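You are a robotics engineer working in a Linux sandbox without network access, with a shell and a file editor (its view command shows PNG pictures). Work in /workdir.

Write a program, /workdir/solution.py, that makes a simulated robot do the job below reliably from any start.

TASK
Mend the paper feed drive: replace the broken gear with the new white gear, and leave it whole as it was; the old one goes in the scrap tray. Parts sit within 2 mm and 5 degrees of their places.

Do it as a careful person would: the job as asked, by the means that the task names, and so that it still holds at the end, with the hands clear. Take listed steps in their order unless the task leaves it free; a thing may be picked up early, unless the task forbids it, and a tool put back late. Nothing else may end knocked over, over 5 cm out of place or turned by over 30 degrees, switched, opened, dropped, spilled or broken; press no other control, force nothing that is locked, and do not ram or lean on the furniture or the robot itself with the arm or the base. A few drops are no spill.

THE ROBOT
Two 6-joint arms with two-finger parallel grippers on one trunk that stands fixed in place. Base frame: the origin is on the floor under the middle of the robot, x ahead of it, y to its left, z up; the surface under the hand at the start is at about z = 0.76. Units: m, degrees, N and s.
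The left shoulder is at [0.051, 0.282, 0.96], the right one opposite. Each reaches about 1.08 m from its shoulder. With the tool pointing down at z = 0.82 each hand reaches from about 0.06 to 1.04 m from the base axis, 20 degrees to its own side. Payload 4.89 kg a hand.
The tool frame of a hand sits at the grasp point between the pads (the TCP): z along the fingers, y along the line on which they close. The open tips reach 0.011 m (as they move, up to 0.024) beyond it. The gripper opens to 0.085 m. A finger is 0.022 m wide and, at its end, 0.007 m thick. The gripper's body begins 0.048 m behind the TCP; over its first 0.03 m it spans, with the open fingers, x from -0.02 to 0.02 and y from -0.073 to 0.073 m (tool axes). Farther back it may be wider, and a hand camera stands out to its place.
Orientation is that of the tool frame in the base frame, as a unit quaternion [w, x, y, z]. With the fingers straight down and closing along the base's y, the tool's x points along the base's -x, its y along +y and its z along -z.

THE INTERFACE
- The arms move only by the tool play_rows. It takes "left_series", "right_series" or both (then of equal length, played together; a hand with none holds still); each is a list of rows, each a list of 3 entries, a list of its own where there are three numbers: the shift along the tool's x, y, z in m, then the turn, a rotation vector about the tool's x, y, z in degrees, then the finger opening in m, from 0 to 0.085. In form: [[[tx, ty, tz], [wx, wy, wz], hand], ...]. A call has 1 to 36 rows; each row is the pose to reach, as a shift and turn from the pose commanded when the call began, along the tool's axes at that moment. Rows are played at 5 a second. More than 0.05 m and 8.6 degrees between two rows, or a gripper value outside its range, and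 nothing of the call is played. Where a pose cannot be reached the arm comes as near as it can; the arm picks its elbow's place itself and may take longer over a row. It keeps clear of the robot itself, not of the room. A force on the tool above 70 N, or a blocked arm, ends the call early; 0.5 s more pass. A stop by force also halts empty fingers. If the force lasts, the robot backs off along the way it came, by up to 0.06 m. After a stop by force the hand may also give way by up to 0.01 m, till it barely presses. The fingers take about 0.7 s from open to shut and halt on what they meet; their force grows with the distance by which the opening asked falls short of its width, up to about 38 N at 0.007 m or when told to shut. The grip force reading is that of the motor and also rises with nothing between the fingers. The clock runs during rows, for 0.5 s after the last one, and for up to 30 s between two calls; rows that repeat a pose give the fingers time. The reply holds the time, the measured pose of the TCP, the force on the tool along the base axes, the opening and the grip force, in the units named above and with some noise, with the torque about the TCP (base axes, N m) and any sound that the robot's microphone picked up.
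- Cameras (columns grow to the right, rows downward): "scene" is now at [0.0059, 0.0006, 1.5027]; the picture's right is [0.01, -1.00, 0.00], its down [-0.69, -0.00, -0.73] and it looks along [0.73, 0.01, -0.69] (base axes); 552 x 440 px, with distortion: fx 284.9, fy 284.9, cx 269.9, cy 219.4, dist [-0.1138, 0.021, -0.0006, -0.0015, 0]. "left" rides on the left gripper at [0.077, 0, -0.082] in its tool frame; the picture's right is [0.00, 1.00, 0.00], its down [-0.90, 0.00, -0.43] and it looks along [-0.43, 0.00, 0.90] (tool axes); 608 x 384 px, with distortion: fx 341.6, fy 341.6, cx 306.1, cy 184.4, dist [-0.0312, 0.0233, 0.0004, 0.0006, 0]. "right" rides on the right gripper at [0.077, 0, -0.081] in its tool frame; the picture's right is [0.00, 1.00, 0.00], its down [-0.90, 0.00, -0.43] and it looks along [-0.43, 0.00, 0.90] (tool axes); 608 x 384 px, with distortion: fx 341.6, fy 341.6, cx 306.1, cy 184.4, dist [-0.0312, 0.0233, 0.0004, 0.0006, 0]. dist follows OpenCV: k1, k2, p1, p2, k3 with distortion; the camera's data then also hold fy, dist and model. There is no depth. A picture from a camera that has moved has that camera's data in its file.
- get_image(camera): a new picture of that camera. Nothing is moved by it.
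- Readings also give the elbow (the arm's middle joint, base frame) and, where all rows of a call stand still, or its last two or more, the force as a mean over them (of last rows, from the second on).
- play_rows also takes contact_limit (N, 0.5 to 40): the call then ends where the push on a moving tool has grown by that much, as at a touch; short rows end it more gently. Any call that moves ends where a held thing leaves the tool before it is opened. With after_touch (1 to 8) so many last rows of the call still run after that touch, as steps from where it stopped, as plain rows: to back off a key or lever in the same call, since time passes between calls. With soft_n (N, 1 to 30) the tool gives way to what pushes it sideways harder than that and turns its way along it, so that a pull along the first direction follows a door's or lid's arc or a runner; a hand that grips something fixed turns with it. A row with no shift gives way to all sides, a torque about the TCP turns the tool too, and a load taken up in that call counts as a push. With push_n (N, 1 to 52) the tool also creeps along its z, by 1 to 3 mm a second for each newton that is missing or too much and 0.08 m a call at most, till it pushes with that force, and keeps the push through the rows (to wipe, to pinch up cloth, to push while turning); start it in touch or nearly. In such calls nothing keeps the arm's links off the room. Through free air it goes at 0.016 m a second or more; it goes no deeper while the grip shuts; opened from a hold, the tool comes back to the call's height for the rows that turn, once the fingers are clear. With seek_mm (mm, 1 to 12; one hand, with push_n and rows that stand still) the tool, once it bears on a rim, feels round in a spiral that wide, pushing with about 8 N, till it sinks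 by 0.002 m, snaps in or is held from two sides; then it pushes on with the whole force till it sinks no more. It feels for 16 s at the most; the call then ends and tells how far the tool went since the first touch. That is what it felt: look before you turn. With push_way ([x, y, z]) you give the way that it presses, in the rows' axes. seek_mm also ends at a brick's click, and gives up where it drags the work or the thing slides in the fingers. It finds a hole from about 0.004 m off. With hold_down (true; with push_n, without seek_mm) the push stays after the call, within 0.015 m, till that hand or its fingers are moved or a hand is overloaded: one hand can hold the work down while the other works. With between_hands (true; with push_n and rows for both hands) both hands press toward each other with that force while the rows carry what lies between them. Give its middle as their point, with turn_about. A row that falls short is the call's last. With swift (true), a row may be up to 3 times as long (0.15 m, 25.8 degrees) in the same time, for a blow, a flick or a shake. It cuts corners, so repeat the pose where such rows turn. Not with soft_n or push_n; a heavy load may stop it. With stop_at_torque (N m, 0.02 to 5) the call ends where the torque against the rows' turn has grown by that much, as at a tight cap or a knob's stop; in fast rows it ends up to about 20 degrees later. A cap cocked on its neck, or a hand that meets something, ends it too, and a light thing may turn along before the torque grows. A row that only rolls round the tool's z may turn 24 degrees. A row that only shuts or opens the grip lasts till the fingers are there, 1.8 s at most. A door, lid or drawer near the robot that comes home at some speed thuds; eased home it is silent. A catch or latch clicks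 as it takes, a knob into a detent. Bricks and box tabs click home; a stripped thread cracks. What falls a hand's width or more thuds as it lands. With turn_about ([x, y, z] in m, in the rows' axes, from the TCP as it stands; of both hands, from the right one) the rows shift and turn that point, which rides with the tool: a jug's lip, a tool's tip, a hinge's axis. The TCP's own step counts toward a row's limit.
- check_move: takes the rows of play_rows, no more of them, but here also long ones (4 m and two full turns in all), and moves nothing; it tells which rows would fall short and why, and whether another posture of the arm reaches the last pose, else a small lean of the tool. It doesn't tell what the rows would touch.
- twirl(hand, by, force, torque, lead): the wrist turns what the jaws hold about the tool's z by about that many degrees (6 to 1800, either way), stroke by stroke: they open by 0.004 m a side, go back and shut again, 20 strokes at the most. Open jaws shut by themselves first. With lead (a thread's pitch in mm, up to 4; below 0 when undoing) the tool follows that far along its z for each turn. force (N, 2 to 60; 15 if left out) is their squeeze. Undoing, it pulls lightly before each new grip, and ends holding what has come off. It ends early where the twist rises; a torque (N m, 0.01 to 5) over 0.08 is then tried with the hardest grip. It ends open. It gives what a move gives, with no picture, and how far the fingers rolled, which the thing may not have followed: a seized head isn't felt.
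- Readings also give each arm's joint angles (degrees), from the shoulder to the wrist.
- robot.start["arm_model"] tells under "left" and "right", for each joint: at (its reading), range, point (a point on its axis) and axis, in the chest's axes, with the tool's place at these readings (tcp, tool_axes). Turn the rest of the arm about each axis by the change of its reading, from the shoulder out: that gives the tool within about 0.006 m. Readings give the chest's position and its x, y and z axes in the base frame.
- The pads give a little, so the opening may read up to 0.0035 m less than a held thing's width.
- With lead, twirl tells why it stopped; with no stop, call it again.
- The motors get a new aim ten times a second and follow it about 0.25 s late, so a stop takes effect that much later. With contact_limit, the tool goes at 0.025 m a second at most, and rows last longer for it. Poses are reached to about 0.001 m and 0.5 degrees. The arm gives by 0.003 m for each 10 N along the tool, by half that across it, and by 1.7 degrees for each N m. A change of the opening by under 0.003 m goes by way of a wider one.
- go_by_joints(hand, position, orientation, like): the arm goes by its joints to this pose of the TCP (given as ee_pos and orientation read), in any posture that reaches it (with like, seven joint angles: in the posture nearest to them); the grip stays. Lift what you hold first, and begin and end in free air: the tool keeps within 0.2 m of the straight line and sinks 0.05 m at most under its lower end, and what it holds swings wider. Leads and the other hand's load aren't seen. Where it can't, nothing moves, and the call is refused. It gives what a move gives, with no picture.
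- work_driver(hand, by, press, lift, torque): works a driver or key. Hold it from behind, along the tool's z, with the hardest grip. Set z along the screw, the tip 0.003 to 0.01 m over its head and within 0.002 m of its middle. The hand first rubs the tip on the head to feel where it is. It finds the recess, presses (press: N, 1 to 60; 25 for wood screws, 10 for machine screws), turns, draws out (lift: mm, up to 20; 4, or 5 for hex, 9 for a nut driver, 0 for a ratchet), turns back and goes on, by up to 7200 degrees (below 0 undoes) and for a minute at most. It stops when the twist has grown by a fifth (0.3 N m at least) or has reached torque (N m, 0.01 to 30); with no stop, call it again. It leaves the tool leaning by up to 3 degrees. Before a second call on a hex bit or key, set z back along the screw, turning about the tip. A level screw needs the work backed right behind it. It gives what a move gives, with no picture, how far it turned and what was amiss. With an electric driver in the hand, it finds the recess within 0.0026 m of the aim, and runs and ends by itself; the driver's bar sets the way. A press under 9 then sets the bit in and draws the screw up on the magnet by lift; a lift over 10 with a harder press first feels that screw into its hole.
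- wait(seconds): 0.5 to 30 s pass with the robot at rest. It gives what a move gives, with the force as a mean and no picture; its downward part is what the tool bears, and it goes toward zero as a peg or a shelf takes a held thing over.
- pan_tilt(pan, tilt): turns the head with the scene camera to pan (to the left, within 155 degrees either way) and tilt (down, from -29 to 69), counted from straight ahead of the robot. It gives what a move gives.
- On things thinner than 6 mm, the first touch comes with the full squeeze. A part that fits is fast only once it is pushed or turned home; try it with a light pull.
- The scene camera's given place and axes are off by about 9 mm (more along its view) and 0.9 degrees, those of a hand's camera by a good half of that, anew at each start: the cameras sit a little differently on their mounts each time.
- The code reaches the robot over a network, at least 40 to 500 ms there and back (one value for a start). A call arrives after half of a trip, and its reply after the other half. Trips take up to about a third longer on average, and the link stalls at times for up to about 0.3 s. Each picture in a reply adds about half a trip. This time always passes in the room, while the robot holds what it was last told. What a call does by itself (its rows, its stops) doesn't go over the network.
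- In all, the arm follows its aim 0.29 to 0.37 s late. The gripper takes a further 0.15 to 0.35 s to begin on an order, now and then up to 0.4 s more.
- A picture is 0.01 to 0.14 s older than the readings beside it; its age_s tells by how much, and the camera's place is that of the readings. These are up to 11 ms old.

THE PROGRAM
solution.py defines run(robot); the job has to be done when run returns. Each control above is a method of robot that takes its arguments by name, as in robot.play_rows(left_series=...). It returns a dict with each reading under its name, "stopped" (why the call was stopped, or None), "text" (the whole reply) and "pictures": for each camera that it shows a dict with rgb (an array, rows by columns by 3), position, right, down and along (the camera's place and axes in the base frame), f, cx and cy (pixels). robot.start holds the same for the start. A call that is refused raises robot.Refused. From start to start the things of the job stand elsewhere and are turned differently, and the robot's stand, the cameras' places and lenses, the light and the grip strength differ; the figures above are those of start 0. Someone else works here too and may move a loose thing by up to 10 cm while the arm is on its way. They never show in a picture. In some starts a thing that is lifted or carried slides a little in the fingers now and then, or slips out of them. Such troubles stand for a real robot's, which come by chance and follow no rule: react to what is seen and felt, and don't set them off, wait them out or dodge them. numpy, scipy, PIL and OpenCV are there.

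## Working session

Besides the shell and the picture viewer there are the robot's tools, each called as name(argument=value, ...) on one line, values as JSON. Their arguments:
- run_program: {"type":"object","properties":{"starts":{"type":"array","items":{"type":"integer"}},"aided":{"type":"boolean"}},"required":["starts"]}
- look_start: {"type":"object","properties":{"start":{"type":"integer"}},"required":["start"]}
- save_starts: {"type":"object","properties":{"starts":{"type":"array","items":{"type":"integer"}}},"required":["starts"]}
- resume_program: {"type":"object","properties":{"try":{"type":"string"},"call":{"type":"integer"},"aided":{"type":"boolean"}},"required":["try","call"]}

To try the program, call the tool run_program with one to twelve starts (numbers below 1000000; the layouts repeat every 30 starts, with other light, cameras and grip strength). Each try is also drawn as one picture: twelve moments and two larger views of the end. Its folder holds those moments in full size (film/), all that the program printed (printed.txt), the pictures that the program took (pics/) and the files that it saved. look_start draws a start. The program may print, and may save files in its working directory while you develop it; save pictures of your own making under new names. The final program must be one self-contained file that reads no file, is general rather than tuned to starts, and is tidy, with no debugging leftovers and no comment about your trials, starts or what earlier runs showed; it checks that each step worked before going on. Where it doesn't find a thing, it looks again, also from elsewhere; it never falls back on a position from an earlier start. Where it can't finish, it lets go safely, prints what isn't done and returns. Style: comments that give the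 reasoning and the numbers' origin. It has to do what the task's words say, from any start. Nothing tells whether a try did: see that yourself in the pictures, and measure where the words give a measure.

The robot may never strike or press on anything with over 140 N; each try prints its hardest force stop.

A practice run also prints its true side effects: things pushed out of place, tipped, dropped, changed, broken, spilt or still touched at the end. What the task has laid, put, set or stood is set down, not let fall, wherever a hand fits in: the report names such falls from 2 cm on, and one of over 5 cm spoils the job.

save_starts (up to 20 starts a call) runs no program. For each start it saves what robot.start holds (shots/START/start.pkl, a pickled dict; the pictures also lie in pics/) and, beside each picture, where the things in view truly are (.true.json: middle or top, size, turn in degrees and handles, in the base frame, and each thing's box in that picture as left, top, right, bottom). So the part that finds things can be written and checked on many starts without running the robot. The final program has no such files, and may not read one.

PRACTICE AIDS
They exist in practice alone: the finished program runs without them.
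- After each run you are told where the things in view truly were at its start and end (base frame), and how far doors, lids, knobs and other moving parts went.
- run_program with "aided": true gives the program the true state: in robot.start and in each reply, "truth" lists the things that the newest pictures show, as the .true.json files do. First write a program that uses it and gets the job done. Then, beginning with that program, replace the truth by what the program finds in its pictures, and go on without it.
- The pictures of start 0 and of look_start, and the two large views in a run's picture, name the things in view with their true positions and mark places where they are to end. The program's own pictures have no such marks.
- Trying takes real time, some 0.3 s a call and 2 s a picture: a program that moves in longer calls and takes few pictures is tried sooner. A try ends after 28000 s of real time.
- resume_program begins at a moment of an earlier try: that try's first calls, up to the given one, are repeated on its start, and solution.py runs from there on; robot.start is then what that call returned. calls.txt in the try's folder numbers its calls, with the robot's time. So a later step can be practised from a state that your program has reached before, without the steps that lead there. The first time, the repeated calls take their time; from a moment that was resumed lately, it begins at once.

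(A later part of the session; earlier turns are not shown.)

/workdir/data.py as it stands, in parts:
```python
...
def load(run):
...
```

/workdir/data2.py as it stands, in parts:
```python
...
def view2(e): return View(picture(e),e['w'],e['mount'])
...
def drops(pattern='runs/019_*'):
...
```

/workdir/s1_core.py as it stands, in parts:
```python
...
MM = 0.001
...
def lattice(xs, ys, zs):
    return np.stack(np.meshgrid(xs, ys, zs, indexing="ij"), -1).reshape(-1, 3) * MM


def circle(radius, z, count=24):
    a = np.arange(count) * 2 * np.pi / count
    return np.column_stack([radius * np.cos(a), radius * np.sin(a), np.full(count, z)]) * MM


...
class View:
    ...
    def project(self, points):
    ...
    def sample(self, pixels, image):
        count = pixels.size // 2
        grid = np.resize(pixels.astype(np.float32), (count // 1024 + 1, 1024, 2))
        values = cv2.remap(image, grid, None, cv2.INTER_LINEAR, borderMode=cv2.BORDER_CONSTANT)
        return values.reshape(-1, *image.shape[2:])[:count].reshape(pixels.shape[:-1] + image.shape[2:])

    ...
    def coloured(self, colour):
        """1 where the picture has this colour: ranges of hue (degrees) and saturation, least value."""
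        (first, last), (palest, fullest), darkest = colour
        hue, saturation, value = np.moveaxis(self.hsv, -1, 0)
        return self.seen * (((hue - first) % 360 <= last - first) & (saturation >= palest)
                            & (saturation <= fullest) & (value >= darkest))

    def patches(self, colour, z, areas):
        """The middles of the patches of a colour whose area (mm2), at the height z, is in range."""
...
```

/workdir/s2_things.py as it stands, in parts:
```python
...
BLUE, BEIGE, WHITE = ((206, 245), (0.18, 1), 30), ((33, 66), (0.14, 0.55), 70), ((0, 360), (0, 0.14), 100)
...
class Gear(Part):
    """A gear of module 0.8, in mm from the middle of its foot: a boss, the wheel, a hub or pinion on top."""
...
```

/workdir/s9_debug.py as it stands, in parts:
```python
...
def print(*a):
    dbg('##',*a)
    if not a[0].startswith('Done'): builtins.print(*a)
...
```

```bash
cd /workdir && cat s4_job.py
```

```text
# ---------------------------------------------------------------- the job

HOVER = 44  # mm above a seat: 14 over the tallest shaft, and near enough to make out the teeth
SURE = 0.5  # share of its edges that a part must show; wrong fits stay below that
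# Table points to look at, the likeliest first: together they cover all that the arms reach.
LOOKOUTS = [(0.8, 0.3), (0.8, -0.3), (0.82, 0.03), (0.62, 0.15), (0.62, -0.15), (0.8, 0.5), (0.8, -0.5)]


class Goal(namedtuple("Goal", "support seats pin push leeway click", defaults=[""])):
    """Where a part is to go: any of the `seats`, given as (cost, pose in the support's frame).

    `pin` is the height of the shaft or posts that it slides down, `push` the force that seats it,
    `leeway` how far it may be off: sideways and in height (mm), and in tilt (degrees)."""

    def holds(self, pose):
        gaps = [(self.support.pose * seat).inv() * pose for _, seat in self.seats]
        return any(np.all(np.abs([np.hypot(*gap.p[:2]) / MM, gap.p[2] / MM, gap.tilt]) < self.leeway) for gap in gaps)


def spun(cost, seat, extra=0):
    """A gear's seat at every turn; any but the given one costs `extra`."""
    return [(cost + extra * (spin != 0), seat * flat(0, 0, 0, spin)) for spin in Gear.spins]


def backed(tool):
    return tool.nudged((0, 0, -HOVER, 0, 0, 0))


class Job:
    def __init__(self, robot):
        self.arms = [Arm(robot, "left"), Arm(robot, "right")]
        self.arm, self.random = self.arms[1], np.random.default_rng(0)
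        self.supports = self.drive, self.board, self.tray = Drive(), Board(), Tray()
        self.parts = self.cover, self.blue, self.broken, self.white = (
            Cover(), Gear("blue gear", BLUE, 56, 13.2, 18, 27),
            Gear("broken gear", BEIGE, 50, 6.8, 11.7, 22), Gear("white gear", WHITE, 50, 6.8, 11.7, 22))
        self.overviews = []

    # ------------------------------------------------------------ getting about

    def columns(self, without=None, floor=0):
        """All that is known to stand on the table, which counts as `floor` mm higher than it is."""
        things = [*self.supports, *(part for part in self.parts if part is not without and not part.lost)]
        return np.array([column(Pose(UP * TABLE_Z), 2000, 2000, 0, floor)]
                        + [each for thing in things if thing.pose for each in thing.columns()])

    def travel(self, goal, opening=85):
        """To the goal, over whatever is in the way. A load goes low and slowly, so that a fall is short."""
        arm = self.arm
        step, floor = (20, 32) if arm.load else (40, 70)
        way, points = [arm.aim] + between(arm.aim, goal, step), arm.points(opening)
        columns = self.columns(arm.load, floor)
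        needs = np.array([rise(pose(points), columns, 15, 14) for pose in way])
        along = np.array([np.hypot(*(pose.p - arm.aim.p)[:2]) / MM for pose in way])
        lifts = np.max(needs - np.abs(along[:, None] - along), axis=1)
        arm.opening = 0 if arm.load else opening
        if not arm.move(*map(Pose.raised, way, lifts), goal, step=1.2 * step, rest=2):
            raise Setback(f"the {arm.side} arm did not get through")

    def park(self):
        self.travel(Pose((0.5, 0.5 * self.arm.sign, 1.08), downward(0)))

    def use(self, arm):
        """Only one arm is over the table at a time."""
        if arm is not self.arm:
            self.park()
            self.arm = arm
        if self.drive.pose and not arm.calibrated:
            self.calibrate()

    def viewpoint(self, arm, point, distance, heading):
        """A pose from which the arm's camera looks at the point, with the least lean; None if there is none."""
        columns = self.columns(arm.load, (point[2] - TABLE_Z) / MM + 30)
        for lean in range(0, 45, 5):
            R = downward(heading * arm.sign, lean)
            tool = Pose(point - R @ CAMERA(UP * distance), R)
            tool = tool.raised(rise(tool(arm.points(85)), columns, 25, 20))
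            if arm.reaches(tool):
                return tool
        return None

    def look_at(self, point, distance, headings=(0,)):
        """Views of the point from those headings that can be reached, by the arm that reaches more of them."""
        arms = [self.arm] + [arm for arm in self.arms if arm is not self.arm and not self.arm.load]
        self.use(max(arms, key=lambda arm: sum(bool(self.viewpoint(arm, point, distance, h)) for h in headings)))
        views = []
        for tool in filter(None, [self.viewpoint(self.arm, point, distance, heading) for heading in headings]):
            self.travel(tool)
            views.append(self.arm.look())
        return views

    def look_around(self, near):
        """One view after another: round the pose `near` first, then all over the table."""
        for point in ([near.p[:2]] if near else []) + LOOKOUTS:
            yield from self.look_at(np.array([*point, TABLE_Z]), 0.36)

    # ------------------------------------------------------------ finding things

    def survey(self):
        """Find drive, board and tray; the drive's parts are at their seats, the white gear on a peg."""
        left, right = self.arms
        for arm, point in ((right, LOOKOUTS[1]), (left, LOOKOUTS[0]), (left, LOOKOUTS[2])):
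            self.use(arm)
            self.travel(self.viewpoint(arm, np.array([*point, TABLE_Z]), 0.5, 0))
            self.overviews.append(arm.look())
        self.locate(self.drive, self.overviews)
        for part, seat in ((self.cover, Pose()), (self.blue, Drive.LAST), (self.broken, Drive.MIDDLE)):
            part.pose = self.drive.pose * seat
        self.use(self.arm)
        for view in self.overviews[1:]:
            view.remount(left.mount)
        self.locate(self.tray, self.overviews)
        view = self.locate(self.board, self.overviews)
        whiteness, pegs = view.coloured(WHITE), [self.board.pose * peg for peg in Board.PEGS]
        self.white.pose = max(pegs, key=lambda peg: view.sample(view.project(peg(circle(12, 12))), whiteness).sum())

    def locate(self, support, views=()):
        """Find a support, in the views at hand or in new ones; a doubtful find gets a closer look."""
        def best(views):
            return max([(0, None, None)] + [(*support.spot(view), view) for view in views], key=lambda find: find[0])

        more = self.look_around(support.pose)
        while views is not None:
            score, pose, view = best(views)
            if 0.4 < score < support.sure:
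                score, pose, view = best(self.look_at(pose.p, 0.28))
            if score >= support.sure:
                self.shift(support, pose)
                return view
            views = next(([view] for view in more), None)
        raise Stuck(f"the {support.name} is not to be seen")

    def shift(self, support, pose):
        """Take a support's new pose, turned as little as its symmetry allows; what stands on it goes along."""
        if support.pose:
            turned = pose.yaw - support.pose.yaw
            pose = pose * flat(0, 0, 0, wrap(turned, support.symmetry) - turned)
            for part in self.parts:
                if part.pose and part is not self.arm.load and support.bears(part):
                    part.pose = pose * support.pose.inv() * part.pose
        support.pose = pose

    def calibrate(self):
        """The camera's stated place is some 5 mm off, too much for a 4 mm shaft; the drive serves as a gauge."""
        arm, colours = self.arm, Drive.colours if self.drive.bears(self.blue) else Drive.fixed_colours
        for headings in ((0, -45, -90, -125), (-110, -70, -25, 20, 60)):
            views = []
            for tool in filter(None, [self.viewpoint(arm, self.drive.pose.p, 0.19, each) for each in headings]):
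                self.travel(tool)
                views.append(arm.look())
            if len(views) > 1:
                mount, pose, share = self.drive.calibrate(views, colours)
                if share > 0.6:
                    arm.mount, arm.calibrated = mount, True
                    self.shift(self.drive, pose)
                    return
        raise Stuck(f"the {arm.side} camera cannot make out the drive")

    def find(self, part):
        """Look for a part that is not where it was: each thing like it gets a close look from two sides."""
        for view in self.look_around(part.pose):
            for guess in part.glimpses(view):
                views = self.look_at(guess.p, part.range, (0, -70))
                pose, share = part.identify(views, guess) if views else (None, 0)
                if share > SURE:
                    part.pose, part.lost = pose, False
                    return
        raise Stuck(f"the {part.name} is not to be seen")

    # ------------------------------------------------------------ planning

    def bare_table(self, part):
        """The goal of standing free on the table, near the drive, with room for the fingers."""
        columns, seats = self.columns(part), []
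        patch = lattice(np.linspace(-55, 55, 12), np.linspace(-75, 75, 16), 1)
        masks = [view.coloured(TEAL) for view in self.overviews]
        for x, y in ((x, y) for x in range(-210, 1, 15) for y in range(-345, 346, 15)):
            seat = flat(x, y, -Drive.level)
            points = (self.drive.pose * seat)(patch)
            if not rise(points, columns, 4, 0):
                bare = np.max([view.sample(view.project(points), mask) for view, mask in zip(self.overviews, masks)], 0)
                if bare.mean() > 0.92:
                    seats.append((np.hypot(x, y) / 50 + 2 * bool(rise(points, columns, 18, 0)), seat))
        return Goal(self.drive, sorted(seats, key=lambda seat: seat[0])[:60], 0, 4, (30, 5, 45))

    def seat_for(self, arm, goal, grip, points, columns, heading, slack=0):
        """The cheapest of the goal's seats for a part in this grip, and its cost; turning the wrist costs."""
        choices = []
        for cost, seat in goal.seats:
            tool = goal.support.pose * seat * grip
            choices.append((cost + abs(heading_of(tool) - heading) / 45 + self.strain(arm, tool), tool, seat))
        for cost, tool, seat in sorted(choices, key=lambda choice: choice[0]):
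            if self.fits(arm, tool, points, columns, slack):
                return cost, seat
        return np.inf, None

    @staticmethod
    def strain(arm, tool):
        """A hand works best with its camera to its own side: that leaves it the most reach over the drive."""
        return abs(heading_of(tool) + 90 * arm.sign) / 90

    @staticmethod
    def fits(arm, tool, points, columns, slack=0):
        """Can the arm work at this pose without touching anything, and leave it both upward and backward?"""
        return (angle_between(tool.R[:, 2], -UP) < 41 + slack
                and all(arm.reaches(pose, slack) for pose in (tool, tool.raised(HOVER), backed(tool)))
                and not rise(tool(points), columns, 1.5 - slack / 2, 1 - slack))

    def plan(self, part, goal, whim):
        """The cheapest (arm, grip, opening) that suits both ends, or None. `whim` adds chance to the costs."""
        columns, best, least = self.columns(part), None, np.inf
        choices = [(cost + 6 * (arm is not self.arm) + self.strain(arm, part.pose * grip) + whim * self.random.random(),
                    arm, grip, opening) for cost, grip, opening in part.grips() for arm in self.arms]
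        for cost, arm, grip, opening in sorted(choices, key=lambda choice: choice[0]):
            if cost + min((seat[0] for seat in goal.seats), default=np.inf) >= least:
                break
            tool, points = part.pose * grip, hand_points(part.width, opening)
            if self.fits(arm, tool, points, columns):
                cost += self.seat_for(arm, goal, grip, points, columns, heading_of(tool))[0]
                if cost < least:
                    best, least = (arm, grip, opening), cost
        return best

    # ------------------------------------------------------------ handling

    def bring(self, part, goal):
        """Take the part to the goal and see it there, whatever goes amiss on the way."""
        set_down = False
        for attempt in range(12):
            try:
                if part.lost:
                    self.find(part)
                if set_down and goal.holds(part.pose):
                    return
                set_down = False
                if not self.arm.load:
                    self.take(part, goal, whim=attempt // 2)
                set_down = self.put(part, goal)
            except Setback as setback:
                print(f"Going on from a fresh look: {setback}.")
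            except Stuck:
                if part.lost or self.arm.load or goal.click or not goal.holds(part.pose):
                    raise
                return  # It fell where it was to go, and cannot be gripped again.
        raise Stuck(f"the {part.name} would not go to its place")

    def take(self, part, goal, whim):
        """Where no grip suits the goal too, one is taken that will do for a change of grip on the table."""
        plan = self.plan(part, goal, whim) or self.plan(part, self.bare_table(part), whim)
        if not plan:
            raise Stuck(f"there is no way to grip the {part.name}")
        arm, grip, opening = plan
        self.use(arm)
        self.travel(backed(part.pose * grip), opening)
        arm.align(3)
        expected = part.pose
        self.sight(part, part.standing)
        if part.lost or not part.pose.near(expected, 5, 5):
            raise Setback(f"the {part.name} has moved")
        tool = part.pose * grip
        if arm.move(backed(tool), tool, step=5, contact_limit=10):
            arm.align(1.4)
            arm.spread(0)
        if abs(arm.width - part.width) > 3 or arm.opening:
            arm.spread(opening)
            arm.move(backed(arm.aim), step=8)
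            raise Setback(f"the fingers did not get round the {part.name}")
        # The pads draw it to their middle. The first 12 mm are slow: the cover unsnaps, a gear leaves its mesh.
        arm.load, arm.release = part, opening
        arm.in_hand = Pose(arm.pose.inv()(part.pose.p) * (1, 0, 1), grip.R.T)
        if not (arm.move(arm.aim.raised(12), step=3, rest=0) and arm.move(arm.aim.raised(HOVER - 12), step=8)):
            self.let_go()
            raise Setback(f"the {part.name} would not come up")

    def sight(self, part, measure):
        pose, share = measure(self.arm.look())
        part.pose, part.lost = (pose, False) if share > SURE else (part.pose, True)

    def check_grip(self):
        """See whether the load has slid in the fingers. Returns the view.

        A small difference is as likely to be the picture's error as the grip's, so it counts half."""
        arm, view = self.arm, self.arm.look()
        pose, share = arm.load.held(view)
        if share > SURE:
            step = arm.load.pose.step_to(pose)
            arm.in_hand = arm.in_hand.nudged(step / 2 if pose.near(arm.load.pose, 2.5, 2.5) else step)
            arm.load.pose = arm.pose * arm.in_hand
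        return view

    def put(self, part, goal):
        """Set the load down at the goal or, if its grip rules that out, on the table. Returns whether at the goal."""
        arm, wanted = self.arm, goal
        # The slack keeps a grip that is a little off its plan from ruling out the planned seat.
        situation = arm.in_hand.inv(), hand_points(part.width, arm.release), self.columns(part), heading_of(arm.aim), 4
        seat = self.seat_for(arm, goal, *situation)[1]
        if not seat:
            goal = self.bare_table(part)
            seat = self.seat_for(arm, goal, *situation)[1]
        if not seat:
            raise Stuck(f"there is nowhere to set the {part.name} down")
        self.travel((goal.support.pose * seat * arm.in_hand.inv()).raised(HOVER))
        arm.align(3)
        view = self.check_grip()
        for gear in self.parts[1:]:
            view.hide(gear.pose(gear.outline))
        pose = goal.support.refine(view)
        if not pose:
            self.locate(goal.support)
            raise Setback(f"the {goal.support.name} has moved")
        self.shift(goal.support, pose)
        place = goal.support.pose * seat
        self.lower(place, goal)
        self.let_go()
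        self.sight(part, part.placed)
        if part.pose.tilt < 2.5 and abs(part.pose.p[2] - place.p[2]) < 2 * MM:
            part.pose = flat(*part.pose.p / MM, part.pose.yaw).at_height_of(place)
        return goal is wanted

    def lower(self, place, goal):
        """Down by touch. What stops on top of its shaft or posts is felt into place, in a 4 mm spiral."""
        arm, part = self.arm, self.arm.load
        tool, arm.heard = place * arm.in_hand.inv(), ""
        free = arm.move(tool.at_height_of(arm.aim), tool.raised(goal.pin + 5), step=4, rest=2, contact_limit=5)
        if free:
            arm.align(1 if goal.pin else 3)
            free = arm.move(tool.raised(goal.pin - 12), step=1.5, contact_limit=goal.push)
        if goal.pin and not free and arm.height_over(tool) > goal.pin - 4:
            arm.move(rest=3, push_n=10, seek_mm=4, push_way=(-arm.aim.R[2]).tolist())
        if goal.pin and (arm.height_over(tool) > 1 or goal.click not in arm.heard):
            arm.move(arm.aim.at_height_of(tool).raised(-goal.push / 2), step=3, contact_limit=1.5 * goal.push)
        if abs(arm.height_over(tool)) > 2:
            self.check_grip()
        if not goal.holds(part.pose) or goal.click not in arm.heard and not self.holds_fast():
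            arm.move(arm.aim.at_height_of(tool).raised(HOVER), step=5)
            raise Setback(f"the {part.name} did not go home")

    def holds_fast(self):
        """A light pull: what has snapped in does not come along."""
        arm, seated = self.arm, self.arm.pose
        for _ in range(20):
            if arm.pull > 3 or arm.height_over(seated) > 2:
                break
            arm.move(arm.aim.raised(0.6), rest=2)
        return arm.pull > 3

    def let_go(self):
        arm, self.arm.load = self.arm, None
        arm.spread(arm.release)
        arm.move(backed(arm.aim), step=8, rest=2)

    # ------------------------------------------------------------ the repair

    def steps(self):
        """Each step as (what it is, part, goal); a goal is worked out only when its turn has come."""
        drive, exact = self.drive, (3, 2.5, 4)
        yield self.cover, self.bare_table(self.cover)
        pegs = [peg for peg in Board.PEGS if not (self.board.pose * peg).near(self.white.pose, 30, 181)]
        costs = [np.linalg.norm((self.board.pose * peg).p - drive.pose.p) / 0.1 for peg in pegs]
        yield self.blue, Goal(self.board, sum(map(spun, costs, pegs), []), 10, 6, (5, 3, 5))
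        yield self.broken, Goal(self.tray, spun(0, Pose()), 0, 4, (50, 25, 181))
        yield self.white, Goal(drive, spun(0, Drive.MIDDLE), 24.5, 6, exact)
        yield self.blue, Goal(drive, spun(0, Drive.LAST, extra=4), 30, 6, exact)
        yield self.cover, Goal(drive, [(0, Pose())], 7, 15, exact, "snap")

    def withdraw(self):
        """Hands clear. A part still in the fingers is set down first: on bare table, else right below."""
        part = self.arm.load
        try:
            if part:
                self.put(part, self.bare_table(part))
        except (Setback, Stuck):
            if self.arm.load:
                self.arm.move(self.arm.aim.raised((TABLE_Z - part.pose.p[2]) / MM - 12), step=3, contact_limit=4)
                self.let_go()
        self.park()


def run(robot):
    job = Job(robot)
    to_do = ["take the cover off", "take the blue gear off", "scrap the broken gear",
             "fit the white gear", "refit the blue gear", "refit the cover"]
    try:
        job.survey()
        for part, goal in job.steps():
            job.bring(part, goal)
            print(f"Done: {to_do.pop(0)}.")
    except (Setback, Stuck, robot.Refused) as trouble:
        print(f"Stopping, because {trouble}. Not done: {', '.join(to_do)}.")
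    try:
        job.withdraw()
    except (Setback, robot.Refused) as trouble:
        print(f"The hand is not clear of the bench, because {trouble}.")
```

```bash
cd /workdir && cat s9_debug.py s9_drop.py data2.py t_hunt.py t_hunt2.py edit.py build.sh; ls runs
```

```text
# ================================================================ development only
import builtins, pickle, time, traceback
np.set_printoptions(suppress=True, linewidth=220, precision=1, floatmode='fixed')
LOG=[]; TRUTH={}; STATE=dict(n=0,job=None,calls=0)
NAMES={'cover':'clear gear cover','blue gear':'blue gear','broken gear':'broken gear','white gear':'white gear','peg board':'gear peg board','scrap tray':'scrap tray'}
def dbg(*a):
    with open('debug.txt','a') as f: builtins.print(*a,file=f)
def print(*a):
    dbg('##',*a)
    if not a[0].startswith('Done'): builtins.print(*a)
def true_err(name,pose):
    t=TRUTH.get(NAMES.get(name))
    if not t or not pose: return ''
    h={'cover':18,'blue gear':13.5,'broken gear':11,'white gear':11}.get(name,0)
    e=(pose((0,0,h*MM))-t['centre'])/MM
    return 'err %s true tilt %s yaw %s'%(e if h else e[:2],t['tilt'],t['yaw']+90)
def ps(p): return 'None' if not p else '%s yaw %.1f tilt %.1f'%(p.p/MM,p.yaw,p.tilt)
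class Spy:
    def __init__(s,robot): s.r=robot; s.start=robot.start; s.Refused=robot.Refused
    def play_rows(s,**k):
        STATE['calls']+=1; r=s.r.play_rows(**k); STATE['reply']=r; return r
    def get_image(s,camera):
        STATE['calls']+=1; r=s.r.get_image(camera=camera); STATE['n']+=1
        for t in r.get('truth') or []:
            if 'centre' in t: TRUTH[t['name']]=t
        job=STATE['job']; arm=job.arm
        LOG.append(dict(n=STATE['n'],side=camera,w=arm.width,mount=arm.mount,pic={k:v for k,v in r['pictures'][camera].items() if k!='rgb'},truth=r.get('truth'),
            by=[f.name for f in traceback.extract_stack()[-7:-2]],
            poses={t.name:(t.pose.p,t.pose.R) for t in job.parts+job.supports if t.pose},after={}))
        return r
def wrap_method(cls,name,after):
    f=getattr(cls,name)
    def g(self,*a,**k):
        t=time.process_time(); r=f(self,*a,**k); after(self,r,time.process_time()-t,*a,**k); return r
    setattr(cls,name,g)
def _play(arm,r,t,poses,**o):
    R=STATE['reply']
    extra=[l[:70] for l in R['text'].split('\n') if not l.startswith(('left_','right_','chest','head','time_s','left joints','right joints'))]
    dbg('   ',STATE['calls'],arm.side[0],traceback.extract_stack()[-5].name,traceback.extract_stack()[-6].name,'t%.0f'%R['time_s'],len(poses),arm.pose.p/MM,'h%.0f'%heading_of(arm.pose),'e',(arm.pose.p-poses[-1].p)/MM,'F',np.array(R[arm.side+'_ft_force']),'w%.1f'%arm.width,*extra)
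wrap_method(Arm,'play',_play)
def _measure(kind):
    def f(self,r,t,*a):
        pose,share=r
        if LOG and pose: LOG[-1]['after'][self.name]=(pose.p,pose.R,share)
        dbg('  pic',STATE['n'],kind,self.name,ps(pose),'share %.2f'%share,'step',self.pose.step_to(pose) if pose else '',true_err(self.name,pose),'%.1fs'%t)
    return f
for c in (Gear,Cover):
    for k in ('standing','placed','held','identify'):
        if hasattr(c,k): wrap_method(c,k,_measure(k))
    if hasattr(c,'glimpses'): wrap_method(c,'glimpses',lambda s,r,t,*a:dbg('  pic',STATE['n'],'glimpses',s.name,[(g.p/MM).round().tolist() for g in r],TRUTH.get(NAMES[s.name],{}).get('centre'),'%.1fs'%t))
for c in (Board,Tray): wrap_method(c,'refine',lambda s,r,t,*a:dbg('  pic',STATE['n'],'refine',s.name,ps(r),s.pose.step_to(r) if r else '',true_err(s.name,r)))
wrap_method(Support,'spot',lambda s,r,t,*a:dbg('  spot',s.name,'%.2f'%r[0],ps(r[1]),true_err(s.name,r[1])))
wrap_method(Drive,'calibrate',lambda s,r,t,v,c:dbg('  CAL',len(v),r[0],ps(r[1]),'share %.2f'%r[2],'%.1fs'%t))
wrap_method(Job,'plan',lambda s,r,t,part,*a:dbg('PLAN',part.name,'none' if not r else (r[0].side,'h%.0f'%heading_of(part.pose*r[1]),'lean%.0f'%angle_between(r[1].R[:,2],-UP),r[1].p/MM,r[2]),'%.1fs'%t))
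wrap_method(Job,'__init__',lambda s,r,t,*a:STATE.update(job=s))
_run=run
def run(robot):
    try: _run(Spy(robot))
    finally: pickle.dump(LOG,open('log.pkl','wb'))
def _run(robot):
    job=Job(robot); job.survey()
    rng=np.random.default_rng(int(abs(job.board.pose.p[0])*1e6))
    for k,(part,goal) in enumerate(job.steps()):
        if k==0: job.bring(part,goal); continue
        if k==4: continue
        try:
            if k==5:
                arm=job.arm
            job.take(part,goal,0); arm=job.arm
            seat=job.seat_for(arm,goal,arm.in_hand.inv(),hand_points(part.width,arm.release),job.columns(part),heading_of(arm.aim),4)[1]
            end=(goal.support.pose*seat*arm.in_hand.inv()).raised(HOVER)
            way=between(arm.aim,end,20); f=rng.uniform(0,1)
            job.travel(way[int(f*(len(way)-1))])
            arm.load=None; arm.opening=85; last=part.pose
            d=unit((end.p-arm.aim.p)*(1,1,0))
            arm.move(Pose(arm.aim.p+d*0.05*rng.uniform(0,1)+UP*0.005,arm.aim.R),step=15,rest=6)
            part.lost=True
            job.look_at(np.array([*last.p[:2],TABLE_Z]),0.36); LOG[-1]['tag']='far '+part.name
            t=TRUTH[NAMES[part.name]]; dbg('DROP',part.name,ps(last),t)
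            c=np.array(t['centre'])+rng.normal(0,0.006,3)
            if c[2]>0.74:
                for i in range(len(job.look_at(c,0.16 if k<5 else 0.2,(0,-70)))): LOG[-1-i]['tag']='close '+part.name
        except (Setback,Stuck) as e:
            dbg('FAIL',e)
            if job.arm.load: job.let_go()
from data import *
def load2(run):
    L=pickle.load(open(run+'/log.pkl','rb'))
    F=sorted(f for f in glob.glob(run+'/pics/*.png') if not os.path.basename(f).startswith('000'))
    assert len(F)==len(L),(run,len(F),len(L))
    for e,f in zip(L,F): e['file']=f
    return L
def view2(e): return View(picture(e),e['w'],e['mount'])
N2={'cover':'clear gear cover'}
def truth(e,name):
    return next((t for t in e['truth'] or [] if t['name']==N2.get(name,name) and 'centre' in t),None)
def drops(pattern='runs/019_*'):
    for r in sorted(glob.glob(pattern),key=lambda r:int(r.split('start')[1])):
        L=load2(r)
        for i,e in enumerate(L):
            if e.get('tag','').startswith('far'):
                name=e['tag'][4:]; close=[x for x in L[i+1:i+3] if x.get('tag')=='close '+name]
                t=truth(e,name) or (close and truth(close[0],name))
                yield r[9:],name,e,close,t
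from data2 import *
import time,sys
P={g.name:g for g in (Gear("blue gear", BLUE, 56, 13.2, 18, 27),Gear("broken gear", BEIGE, 50, 6.8, 11.7, 22), Gear("white gear", WHITE, 50, 6.8, 11.7, 22))}
rng=np.random.default_rng(int(sys.argv[1])); ims=[]
for r,name,e,close,t in drops():
    if not close or not t or name=='cover': continue
    V=[view2(x) for x in close]; g=P[name]; t=truth(close[0],name) or t; c=np.array(t['centre'])
    guess=Pose((*(c[:2]+rng.uniform(-0.025,0.025,2)),0.817 if c[2]>0.8 else 0.776)); t0=time.time()
    p,share=g.identify(V,guess)
    boss=[edge_score(v,g.both[1][0],np.zeros((1,6)),ring(4.3,0,24),1)[0] for v in V]
    print(r.ljust(8),name[:5],len(V),'tilt %3d est %3.0f'%(t['tilt'],p.tilt),'err',(p((0,0,g.height/2*MM))-c)/MM,'shares %.2f %.2f'%(g.both[0][1],g.both[1][1]),'boss',np.array(boss),'%.1fs'%(time.time()-t0))
    v=V[0]; im=v.rgb.astype(np.uint8); draw(im,v.project(g.dbg(circle(g.radius,0,24))),(255,255,0),0.6); draw(im,v.project(p(g.edges(p.inv()(v.camera.p))[::4,:3])),r=0.6)
    u,w=v.project(c); ims.append(label(upright(cv2.getRectSubPix(im,(200,170),(float(u),float(w)))),'%s %s'%(r[5:],t['tilt'])))
sheet(ims,'pics/z1.png',8)
from data2 import *
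import time,sys
P={g.name:g for g in (Gear("blue gear", BLUE, 56, 13.2, 18, 27),Gear("broken gear", BEIGE, 50, 6.8, 11.7, 22), Gear("white gear", WHITE, 50, 6.8, 11.7, 22))}
rng=np.random.default_rng(int(sys.argv[1])); ims=[]
for r,name,e,close,t in drops():
    if not close or not t or name=='cover': continue
    V=[view2(x) for x in close]; g=P[name]; t=truth(close[0],name) or t; c=np.array(t['centre'])
    guess=Pose((*(c[:2]+rng.uniform(-0.025,0.025,2)),0.817 if c[2]>0.8 else 0.776)); t0=time.time()
    p,share=g.identify(V,guess)
    f=lambda k,rs:np.mean([search(lambda st,_:edge_score(v,g.both[k][0],st,rs,1),g.both[k][0],(1,1,0,0,0,0),1)[1] for v in V])
    boss=[f(0,ring(2,g.height,16)),f(1,ring(2,0,16)),f(1,ring(4.3,0,24)),f(0,ring(7,g.height,24))]+[fit(V,g.both[k][0],lambda eye:rs,(1,1,0.5,0,0,0),(2,1.5,1),0.5)[1] for k,rs in ((0,ring(2,g.height,24)),(1,ring(2,0,24)),(1,np.vstack([ring(2,0,16),ring(4.3,0,32)])))]
    print(r.ljust(8),name[:5],len(V),'tilt %3d est %3.0f'%(t['tilt'],p.tilt),'shares %.2f %.2f'%(g.both[0][1],g.both[1][1]),'boss',np.array(boss),'%.1fs'%(time.time()-t0))
    v=V[0]; im=v.rgb.astype(np.uint8); draw(im,v.project(g.dbg(circle(g.radius,0,24))),(255,255,0),0.6); draw(im,v.project(p(g.edges(p.inv()(v.camera.p))[::4,:3])),r=0.6)
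    u,w=v.project(c); ims.append(label(upright(cv2.getRectSubPix(im,(200,170),(float(u),float(w)))),'%s %s'%(r[5:],t['tilt'])))
sheet(ims,'pics/z1.png',8)
def sub(f,*pairs):
    s=open(f).read()
    for a,b in pairs:
        assert s.count(a)==1,(f,a,s.count(a))
        s=s.replace(a,b)
    open(f,'w').write(s)
def between_marks(f,a,b,new):
    s=open(f).read(); i=s.index(a); j=s.index(b,i) if b else len(s)
    open(f,'w').write(s[:i]+new+s[j:])
#!/bin/bash
cd /workdir; cat s1_core.py s2_things.py > vis2.py; cat s1_core.py s2_things.py s3_arm.py s4_job.py > final.py
cat final.py "$@" > solution.py; python3 -c "import solution"
002_start1
003_start0
004_start0
005_start0
006_start0
007_start0
008_start0
009_start0
010_start0
011_start1
011_start2
012_start2
013_start10
013_start3
013_start4
013_start5
013_start6
013_start7
013_start8
013_start9
014_start11
014_start12
014_start13
014_start14
014_start15
014_start16
014_start17
014_start18
014_start19
014_start30
014_start31
014_start32
015_start11
016_start11
017_start11
018_start0
019_start1
019_start10
019_start2
019_start3
019_start4
019_start5
019_start6
019_start7
019_start8
019_start9
```

```bash
cd /workdir && cat data.py | head -60; cat > t_gl.py <<'E'
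from data2 import *
import time,sys
P={g.name:g for g in (Gear("blue gear", BLUE, 56, 13.2, 18, 27),Gear("broken gear", BEIGE, 50, 6.8, 11.7, 22), Gear("white gear", WHITE, 50, 6.8, 11.7, 22))}
def peaks(g,view,at):
    grid=lattice(np.arange(-150,151,4),np.arange(-150,151,4),0)+(*at[:2],0.79)
    probes=np.vstack([circle(10,0,6),circle(15,0,10),circle(30,0,16)])
    m=cv2.GaussianBlur(view.coloured(g.colour),(0,0),1.5)
    f=view.sample(view.project(grid[:,None]+probes),m)
    s=f[:,:16].mean(1)-f[:,16:].mean(1)
    out=[]
    while s.max()>0.25 and len(out)<5:
        i=s.argmax(); out.append((grid[i],s[i])); s[np.linalg.norm(grid-grid[i],axis=1)<0.04]=0
    return out
for r,name,e,close,t in drops():
    if not t or name=='cover': continue
    g=P[name]; v=view2(e); c=np.array(t['centre']); last=e['poses'][name][0]
    ps=sorted(v.patches(g.colour,0.79,(500,3000)),key=lambda p:np.linalg.norm(p-last))
    print(r.ljust(8),name[:5],'z%.0f'%(c[2]/MM),'moved %3.0f'%(np.linalg.norm((c-last)[:2])/MM),'patches',[int(np.linalg.norm((p-c)[:2])/MM) for p in ps],'peaks',[(int(np.linalg.norm((p-c)[:2])/MM),round(float(s),2)) for p,s in peaks(g,v,last)])
E
python3 t_gl.py
```

```text
import glob,pickle,cv2,numpy as np,os
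from vis2 import *
np.set_printoptions(suppress=True,linewidth=220,precision=2)
NAMES=dict(cover='clear gear cover',blue='blue gear',old='broken gear',new='white gear',board='gear peg board',tray='scrap tray',black='black gear')
RUNS=sorted(glob.glob('runs/01[134]_start*'),key=lambda r:int(r.split('start')[1]))
def load(run):
    L=pickle.load(open(run+'/log.pkl','rb'))
    F=sorted(f for f in glob.glob(run+'/pics/*.png') if not os.path.basename(f).startswith('000'))
    assert len(F)==len(L),(run,len(F),len(L))
    T={}
    for e,f in zip(L,F):
        e['file']=f
        for t in e['truth'] or []:
            if 'centre' in t: T[t['name']]=t
        e['T']={k:T[n] for k,n in NAMES.items() if n in T}
        e['seen']=[k for k,n in NAMES.items() if any(t['name']==n for t in e['truth'] or [])]
    for k in NAMES:
        first=next((e['T'][k] for e in L if k in e['T']),None)
        for e in L: e['T'].setdefault(k,first)
    return L
def picture(e): return dict(e['pic'],rgb=cv2.imread(e['file'])[...,::-1].copy())
def tpose(e,k):
    t=e['T'][k]; return flat(t['centre'][0]*1000,t['centre'][1]*1000,t['foot_top_z'][0]*1000,t['yaw']+90)
def tdrive(L):
    c=L[1]['T']['cover']['centre']; return flat(round(c[0],2)*1000,round(c[1],2)*1000,802)
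def sheet(ims,name,cols=3,scale=1):
    ims=[np.ascontiguousarray(np.clip(i,0,255).astype(np.uint8)) for i in ims]
    if scale!=1: ims=[cv2.resize(i,None,fx=scale,fy=scale,interpolation=cv2.INTER_AREA) for i in ims]
    while len(ims)%cols: ims.append(ims[0]*0)
    cv2.imwrite(name,np.vstack([np.hstack(ims[i:i+cols]) for i in range(0,len(ims),cols)])[...,::-1])
def draw(im,px,col=(255,0,255),r=1):
    for p in np.asarray(px).reshape(-1,2): cv2.circle(im,tuple(np.round(p*16).astype(int)),int(r*16),col,-1,16,4)
def label(im,t): cv2.putText(im,t,(4,16),0,0.5,(255,255,0),1,16); return im
def upright(im): return np.ascontiguousarray(im[::-1,::-1])
start1   blue  z773 moved  11 patches [9, 199, 212] peaks [(8, 1.0), (201, 0.63)]
start1   broke z771 moved   7 patches [11] peaks [(11, 1.0), (194, 0.31)]
start1   white z819 moved  15 patches [] peaks [(119, 0.66), (160, 0.63), (112, 0.53), (62, 0.53), (92, 0.52)]
start2   blue  z816 moved  32 patches [14, 165] peaks [(164, 0.98), (12, 0.86)]
start3   blue  z815 moved   2 patches [141, 171, 176, 192, 224] peaks [(14, 0.67), (181, 0.61), (26, 0.46), (147, 0.39)]
start3   broke z777 moved  75 patches [4, 357] peaks [(3, 0.99)]
start3   white z778 moved 112 patches [54, 3] peaks [(2, 0.93), (230, 0.71), (229, 0.62), (222, 0.61), (138, 0.51)]
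start4   blue  z778 moved   7 patches [5, 192] peaks [(5, 0.76)]
start4   broke z779 moved  73 patches [4, 279, 341] peaks [(5, 0.94)]
start4   white z777 moved  19 patches [7, 130, 200, 207, 272, 281] peaks [(6, 1.0), (184, 0.64), (163, 0.61), (167, 0.49), (127, 0.4)]
start5   blue  z774 moved  68 patches [4, 265, 246] peaks [(5, 1.0), (254, 0.61)]
start5   broke z778 moved   5 patches [6] peaks [(9, 0.57), (191, 0.31)]
start5   white z772 moved  10 patches [116, 175, 186, 228] peaks [(7, 0.86), (123, 0.62), (156, 0.58), (121, 0.56), (184, 0.55)]
start6   blue  z815 moved  10 patches [16, 132, 190, 229] peaks [(15, 0.78), (128, 0.31)]
start6   broke z779 moved  82 patches [3, 299] peaks [(3, 0.92)]
start6   white z771 moved   5 patches [10, 62, 109, 264, 268, 293] peaks [(12, 0.98), (185, 0.76), (205, 0.65), (150, 0.62), (173, 0.62)]
start7   blue  z774 moved 129 patches [8, 294, 204] peaks [(7, 0.83)]
start7   broke z776 moved  89 patches [4, 259] peaks [(6, 0.92)]
start7   white z771 moved   2 patches [9, 99, 228, 227, 249, 306] peaks [(11, 0.98), (184, 0.65), (160, 0.64), (134, 0.58), (213, 0.55)]
start8   blue  z773 moved  51 patches [7, 251, 258] peaks [(5, 1.0)]
start8   broke z771 moved 107 patches [7, 211] peaks [(9, 0.99)]
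start8   white z771 moved  36 patches [7, 125, 138, 150, 214, 294] peaks [(7, 1.0), (177, 0.61), (169, 0.52), (140, 0.48), (180, 0.48)]
start9   blue  z781 moved 136 patches [1, 274] peaks [(0, 1.0), (273, 0.98)]
start9   broke z779 moved  13 patches [5, 242, 263, 353] peaks [(5, 0.99), (69, 0.34)]
start9   white z771 moved  29 patches [83, 196, 260, 266] peaks [(150, 0.71), (3, 0.71), (60, 0.6), (183, 0.59), (180, 0.53)]
start10  blue  z773 moved  13 patches [7, 207, 211] peaks [(6, 1.0)]
start10  broke z775 moved  69 patches [6, 220, 296] peaks [(6, 1.0), (165, 0.28)]
start10  white z814 moved  11 patches [258] peaks [(136, 0.65), (164, 0.63), (11, 0.62), (113, 0.51), (69, 0.51)]
```

```bash
cd /workdir && ls shots shots/0 shots/0/pics; python3 - <<'E'
import json,glob
for s in range(0,20):
    f=glob.glob(f'shots/{s}/pics/*scene*.true.json') or glob.glob(f'shots/{s}/*scene*.true.json')
    if not f: continue
    T=json.load(open(f[0]))
    T=T if isinstance(T,list) else T.get('things',T)
    if s==0:
        for t in T: print(t)
    print(s,[(t['name'][:10],[round(x,3) for x in t.get('centre',t.get('top',[]))][:2]) for t in T if t['name'][:4] in('clea','gear','scra','leaf','repa','serv','inst')])
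E
```

```text
shots:
0
1
10
11
12
13
14
15
16
17
18
19
2
3
4
5
6
7
8
9

shots/0:
pics
start.pkl

shots/0/pics:
000_left.json
000_left.png
000_left.true.json
000_right.json
000_right.png
000_right.true.json
000_scene.json
000_scene.png
000_scene.true.json
{'name': 'black gear', 'centre': [0.79, 0.043, 0.81], 'size': [0.039, 0.039, 0.014], 'yaw': -90.0, 'tilt': 0, 'foot_top_z': [0.803, 0.817], 'box': [253, 210, 263, 218]}
{'name': 'white gear', 'centre': [0.672, 0.172, 0.777], 'size': [0.039, 0.039, 0.022], 'yaw': -71.0, 'tilt': 0, 'foot_top_z': [0.766, 0.788], 'box': [214, 239, 227, 249]}
{'name': 'blue gear', 'centre': [0.79, -0.012, 0.816], 'size': [0.044, 0.044, 0.027], 'yaw': -90.0, 'tilt': 0, 'foot_top_z': [0.803, 0.83], 'box': [268, 207, 281, 216]}
{'name': 'clear gear cover', 'centre': [0.79, 0.02, 0.82], 'size': [0.12, 0.054, 0.036], 'yaw': -90.0, 'tilt': 0, 'foot_top_z': [0.802, 0.838], 'box': [248, 203, 282, 219]}
{'name': 'broken gear', 'centre': [0.79, 0.016, 0.814], 'size': [0.039, 0.039, 0.022], 'yaw': -90.0, 'tilt': 0, 'foot_top_z': [0.803, 0.825], 'box': [260, 209, 270, 216]}
{'name': 'scrap tray', 'top': [0.721, -0.245, 0.764], 'size': [0.114, 0.084], 'yaw': -92.0}
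{'name': 'scrap tray', 'centre': [0.721, -0.245, 0.772], 'size': [0.13, 0.1, 0.024], 'yaw': -92.0, 'tilt': 0, 'foot_top_z': [0.76, 0.784], 'box': [320, 221, 360, 246]}
{'name': 'gear peg board', 'centre': [0.695, 0.22, 0.768], 'size': [0.136, 0.136, 0.016], 'yaw': -71.0, 'tilt': 0, 'foot_top_z': [0.76, 0.776], 'box': [186, 223, 231, 260]}
0 [('clear gear', [0.79, 0.02]), ('scrap tray', [0.721, -0.245]), ('scrap tray', [0.721, -0.245]), ('gear peg b', [0.695, 0.22])]
1 [('clear gear', [0.74, 0.12]), ('scrap tray', [0.647, -0.141]), ('scrap tray', [0.647, -0.141]), ('gear peg b', [0.69, 0.383]), ('leaflet', [0.934, 0.281])]
2 [('clear gear', [0.84, -0.03]), ('scrap tray', [0.786, -0.324]), ('gear peg b', [0.769, 0.231]), ('scrap tray', [0.786, -0.324])]
3 [('clear gear', [0.79, 0.12]), ('scrap tray', [0.699, 0.119]), ('gear peg b', [0.727, 0.387]), ('leaflet', [0.977, 0.27])]
4 [('clear gear', [0.84, -0.03]), ('scrap tray', [0.737, -0.04]), ('gear peg b', [0.788, 0.226]), ('scrap tray', [0.736, -0.04]), ('leaflet', [1.004, 0.13])]
5 [('clear gear', [0.79, -0.03]), ('scrap tray', [0.692, -0.289]), ('scrap tray', [0.692, -0.289]), ('gear peg b', [0.668, 0.206])]
6 [('clear gear', [0.79, 0.12]), ('scrap tray', [0.695, 0.033]), ('gear peg b', [0.718, 0.392]), ('scrap tray', [0.695, 0.033])]
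7 [('clear gear', [0.84, 0.12]), ('scrap tray', [0.745, -0.08]), ('scrap tray', [0.745, -0.08]), ('gear peg b', [0.764, 0.376])]
8 [('clear gear', [0.74, 0.12]), ('scrap tray', [0.725, -0.111]), ('gear peg b', [0.698, 0.388]), ('scrap tray', [0.725, -0.111]), ('leaflet', [0.926, 0.324])]
9 [('clear gear', [0.84, 0.02]), ('scrap tray', [0.728, 0.047]), ('gear peg b', [0.797, 0.27])]
10 [('clear gear', [0.74, 0.02]), ('scrap tray', [0.643, -0.192]), ('scrap tray', [0.643, -0.192]), ('gear peg b', [0.699, 0.246])]
11 [('clear gear', [0.79, 0.07]), ('scrap tray', [0.759, -0.228]), ('scrap tray', [0.759, -0.228]), ('gear peg b', [0.737, 0.281])]
12 [('clear gear', [0.84, -0.08]), ('scrap tray', [0.746, -0.056]), ('gear peg b', [0.794, 0.156]), ('scrap tray', [0.746, -0.056])]
13 [('clear gear', [0.84, 0.12]), ('scrap tray', [0.736, -0.062]), ('scrap tray', [0.736, -0.062]), ('gear peg b', [0.765, 0.343])]
14 [('clear gear', [0.89, -0.08]), ('scrap tray', [0.814, -0.284]), ('scrap tray', [0.814, -0.284]), ('gear peg b', [0.8, 0.127])]
15 [('clear gear', [0.74, -0.03]), ('scrap tray', [0.648, -0.181]), ('scrap tray', [0.648, -0.181]), ('gear peg b', [0.672, 0.225])]
16 [('clear gear', [0.79, 0.02]), ('scrap tray', [0.699, -0.235]), ('scrap tray', [0.699, -0.235]), ('gear peg b', [0.76, 0.23])]
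17 [('clear gear', [0.84, -0.03]), ('scrap tray', [0.785, -0.301]), ('scrap tray', [0.785, -0.301]), ('gear peg b', [0.792, 0.151])]
18 [('clear gear', [0.84, -0.03]), ('scrap tray', [0.794, -0.296]), ('gear peg b', [0.731, 0.176]), ('scrap tray', [0.794, -0.296])]
19 [('clear gear', [0.79, 0.02]), ('scrap tray', [0.685, -0.056]), ('scrap tray', [0.685, -0.056]), ('gear peg b', [0.698, 0.267]), ('leaflet', [0.949, 0.199])]
```

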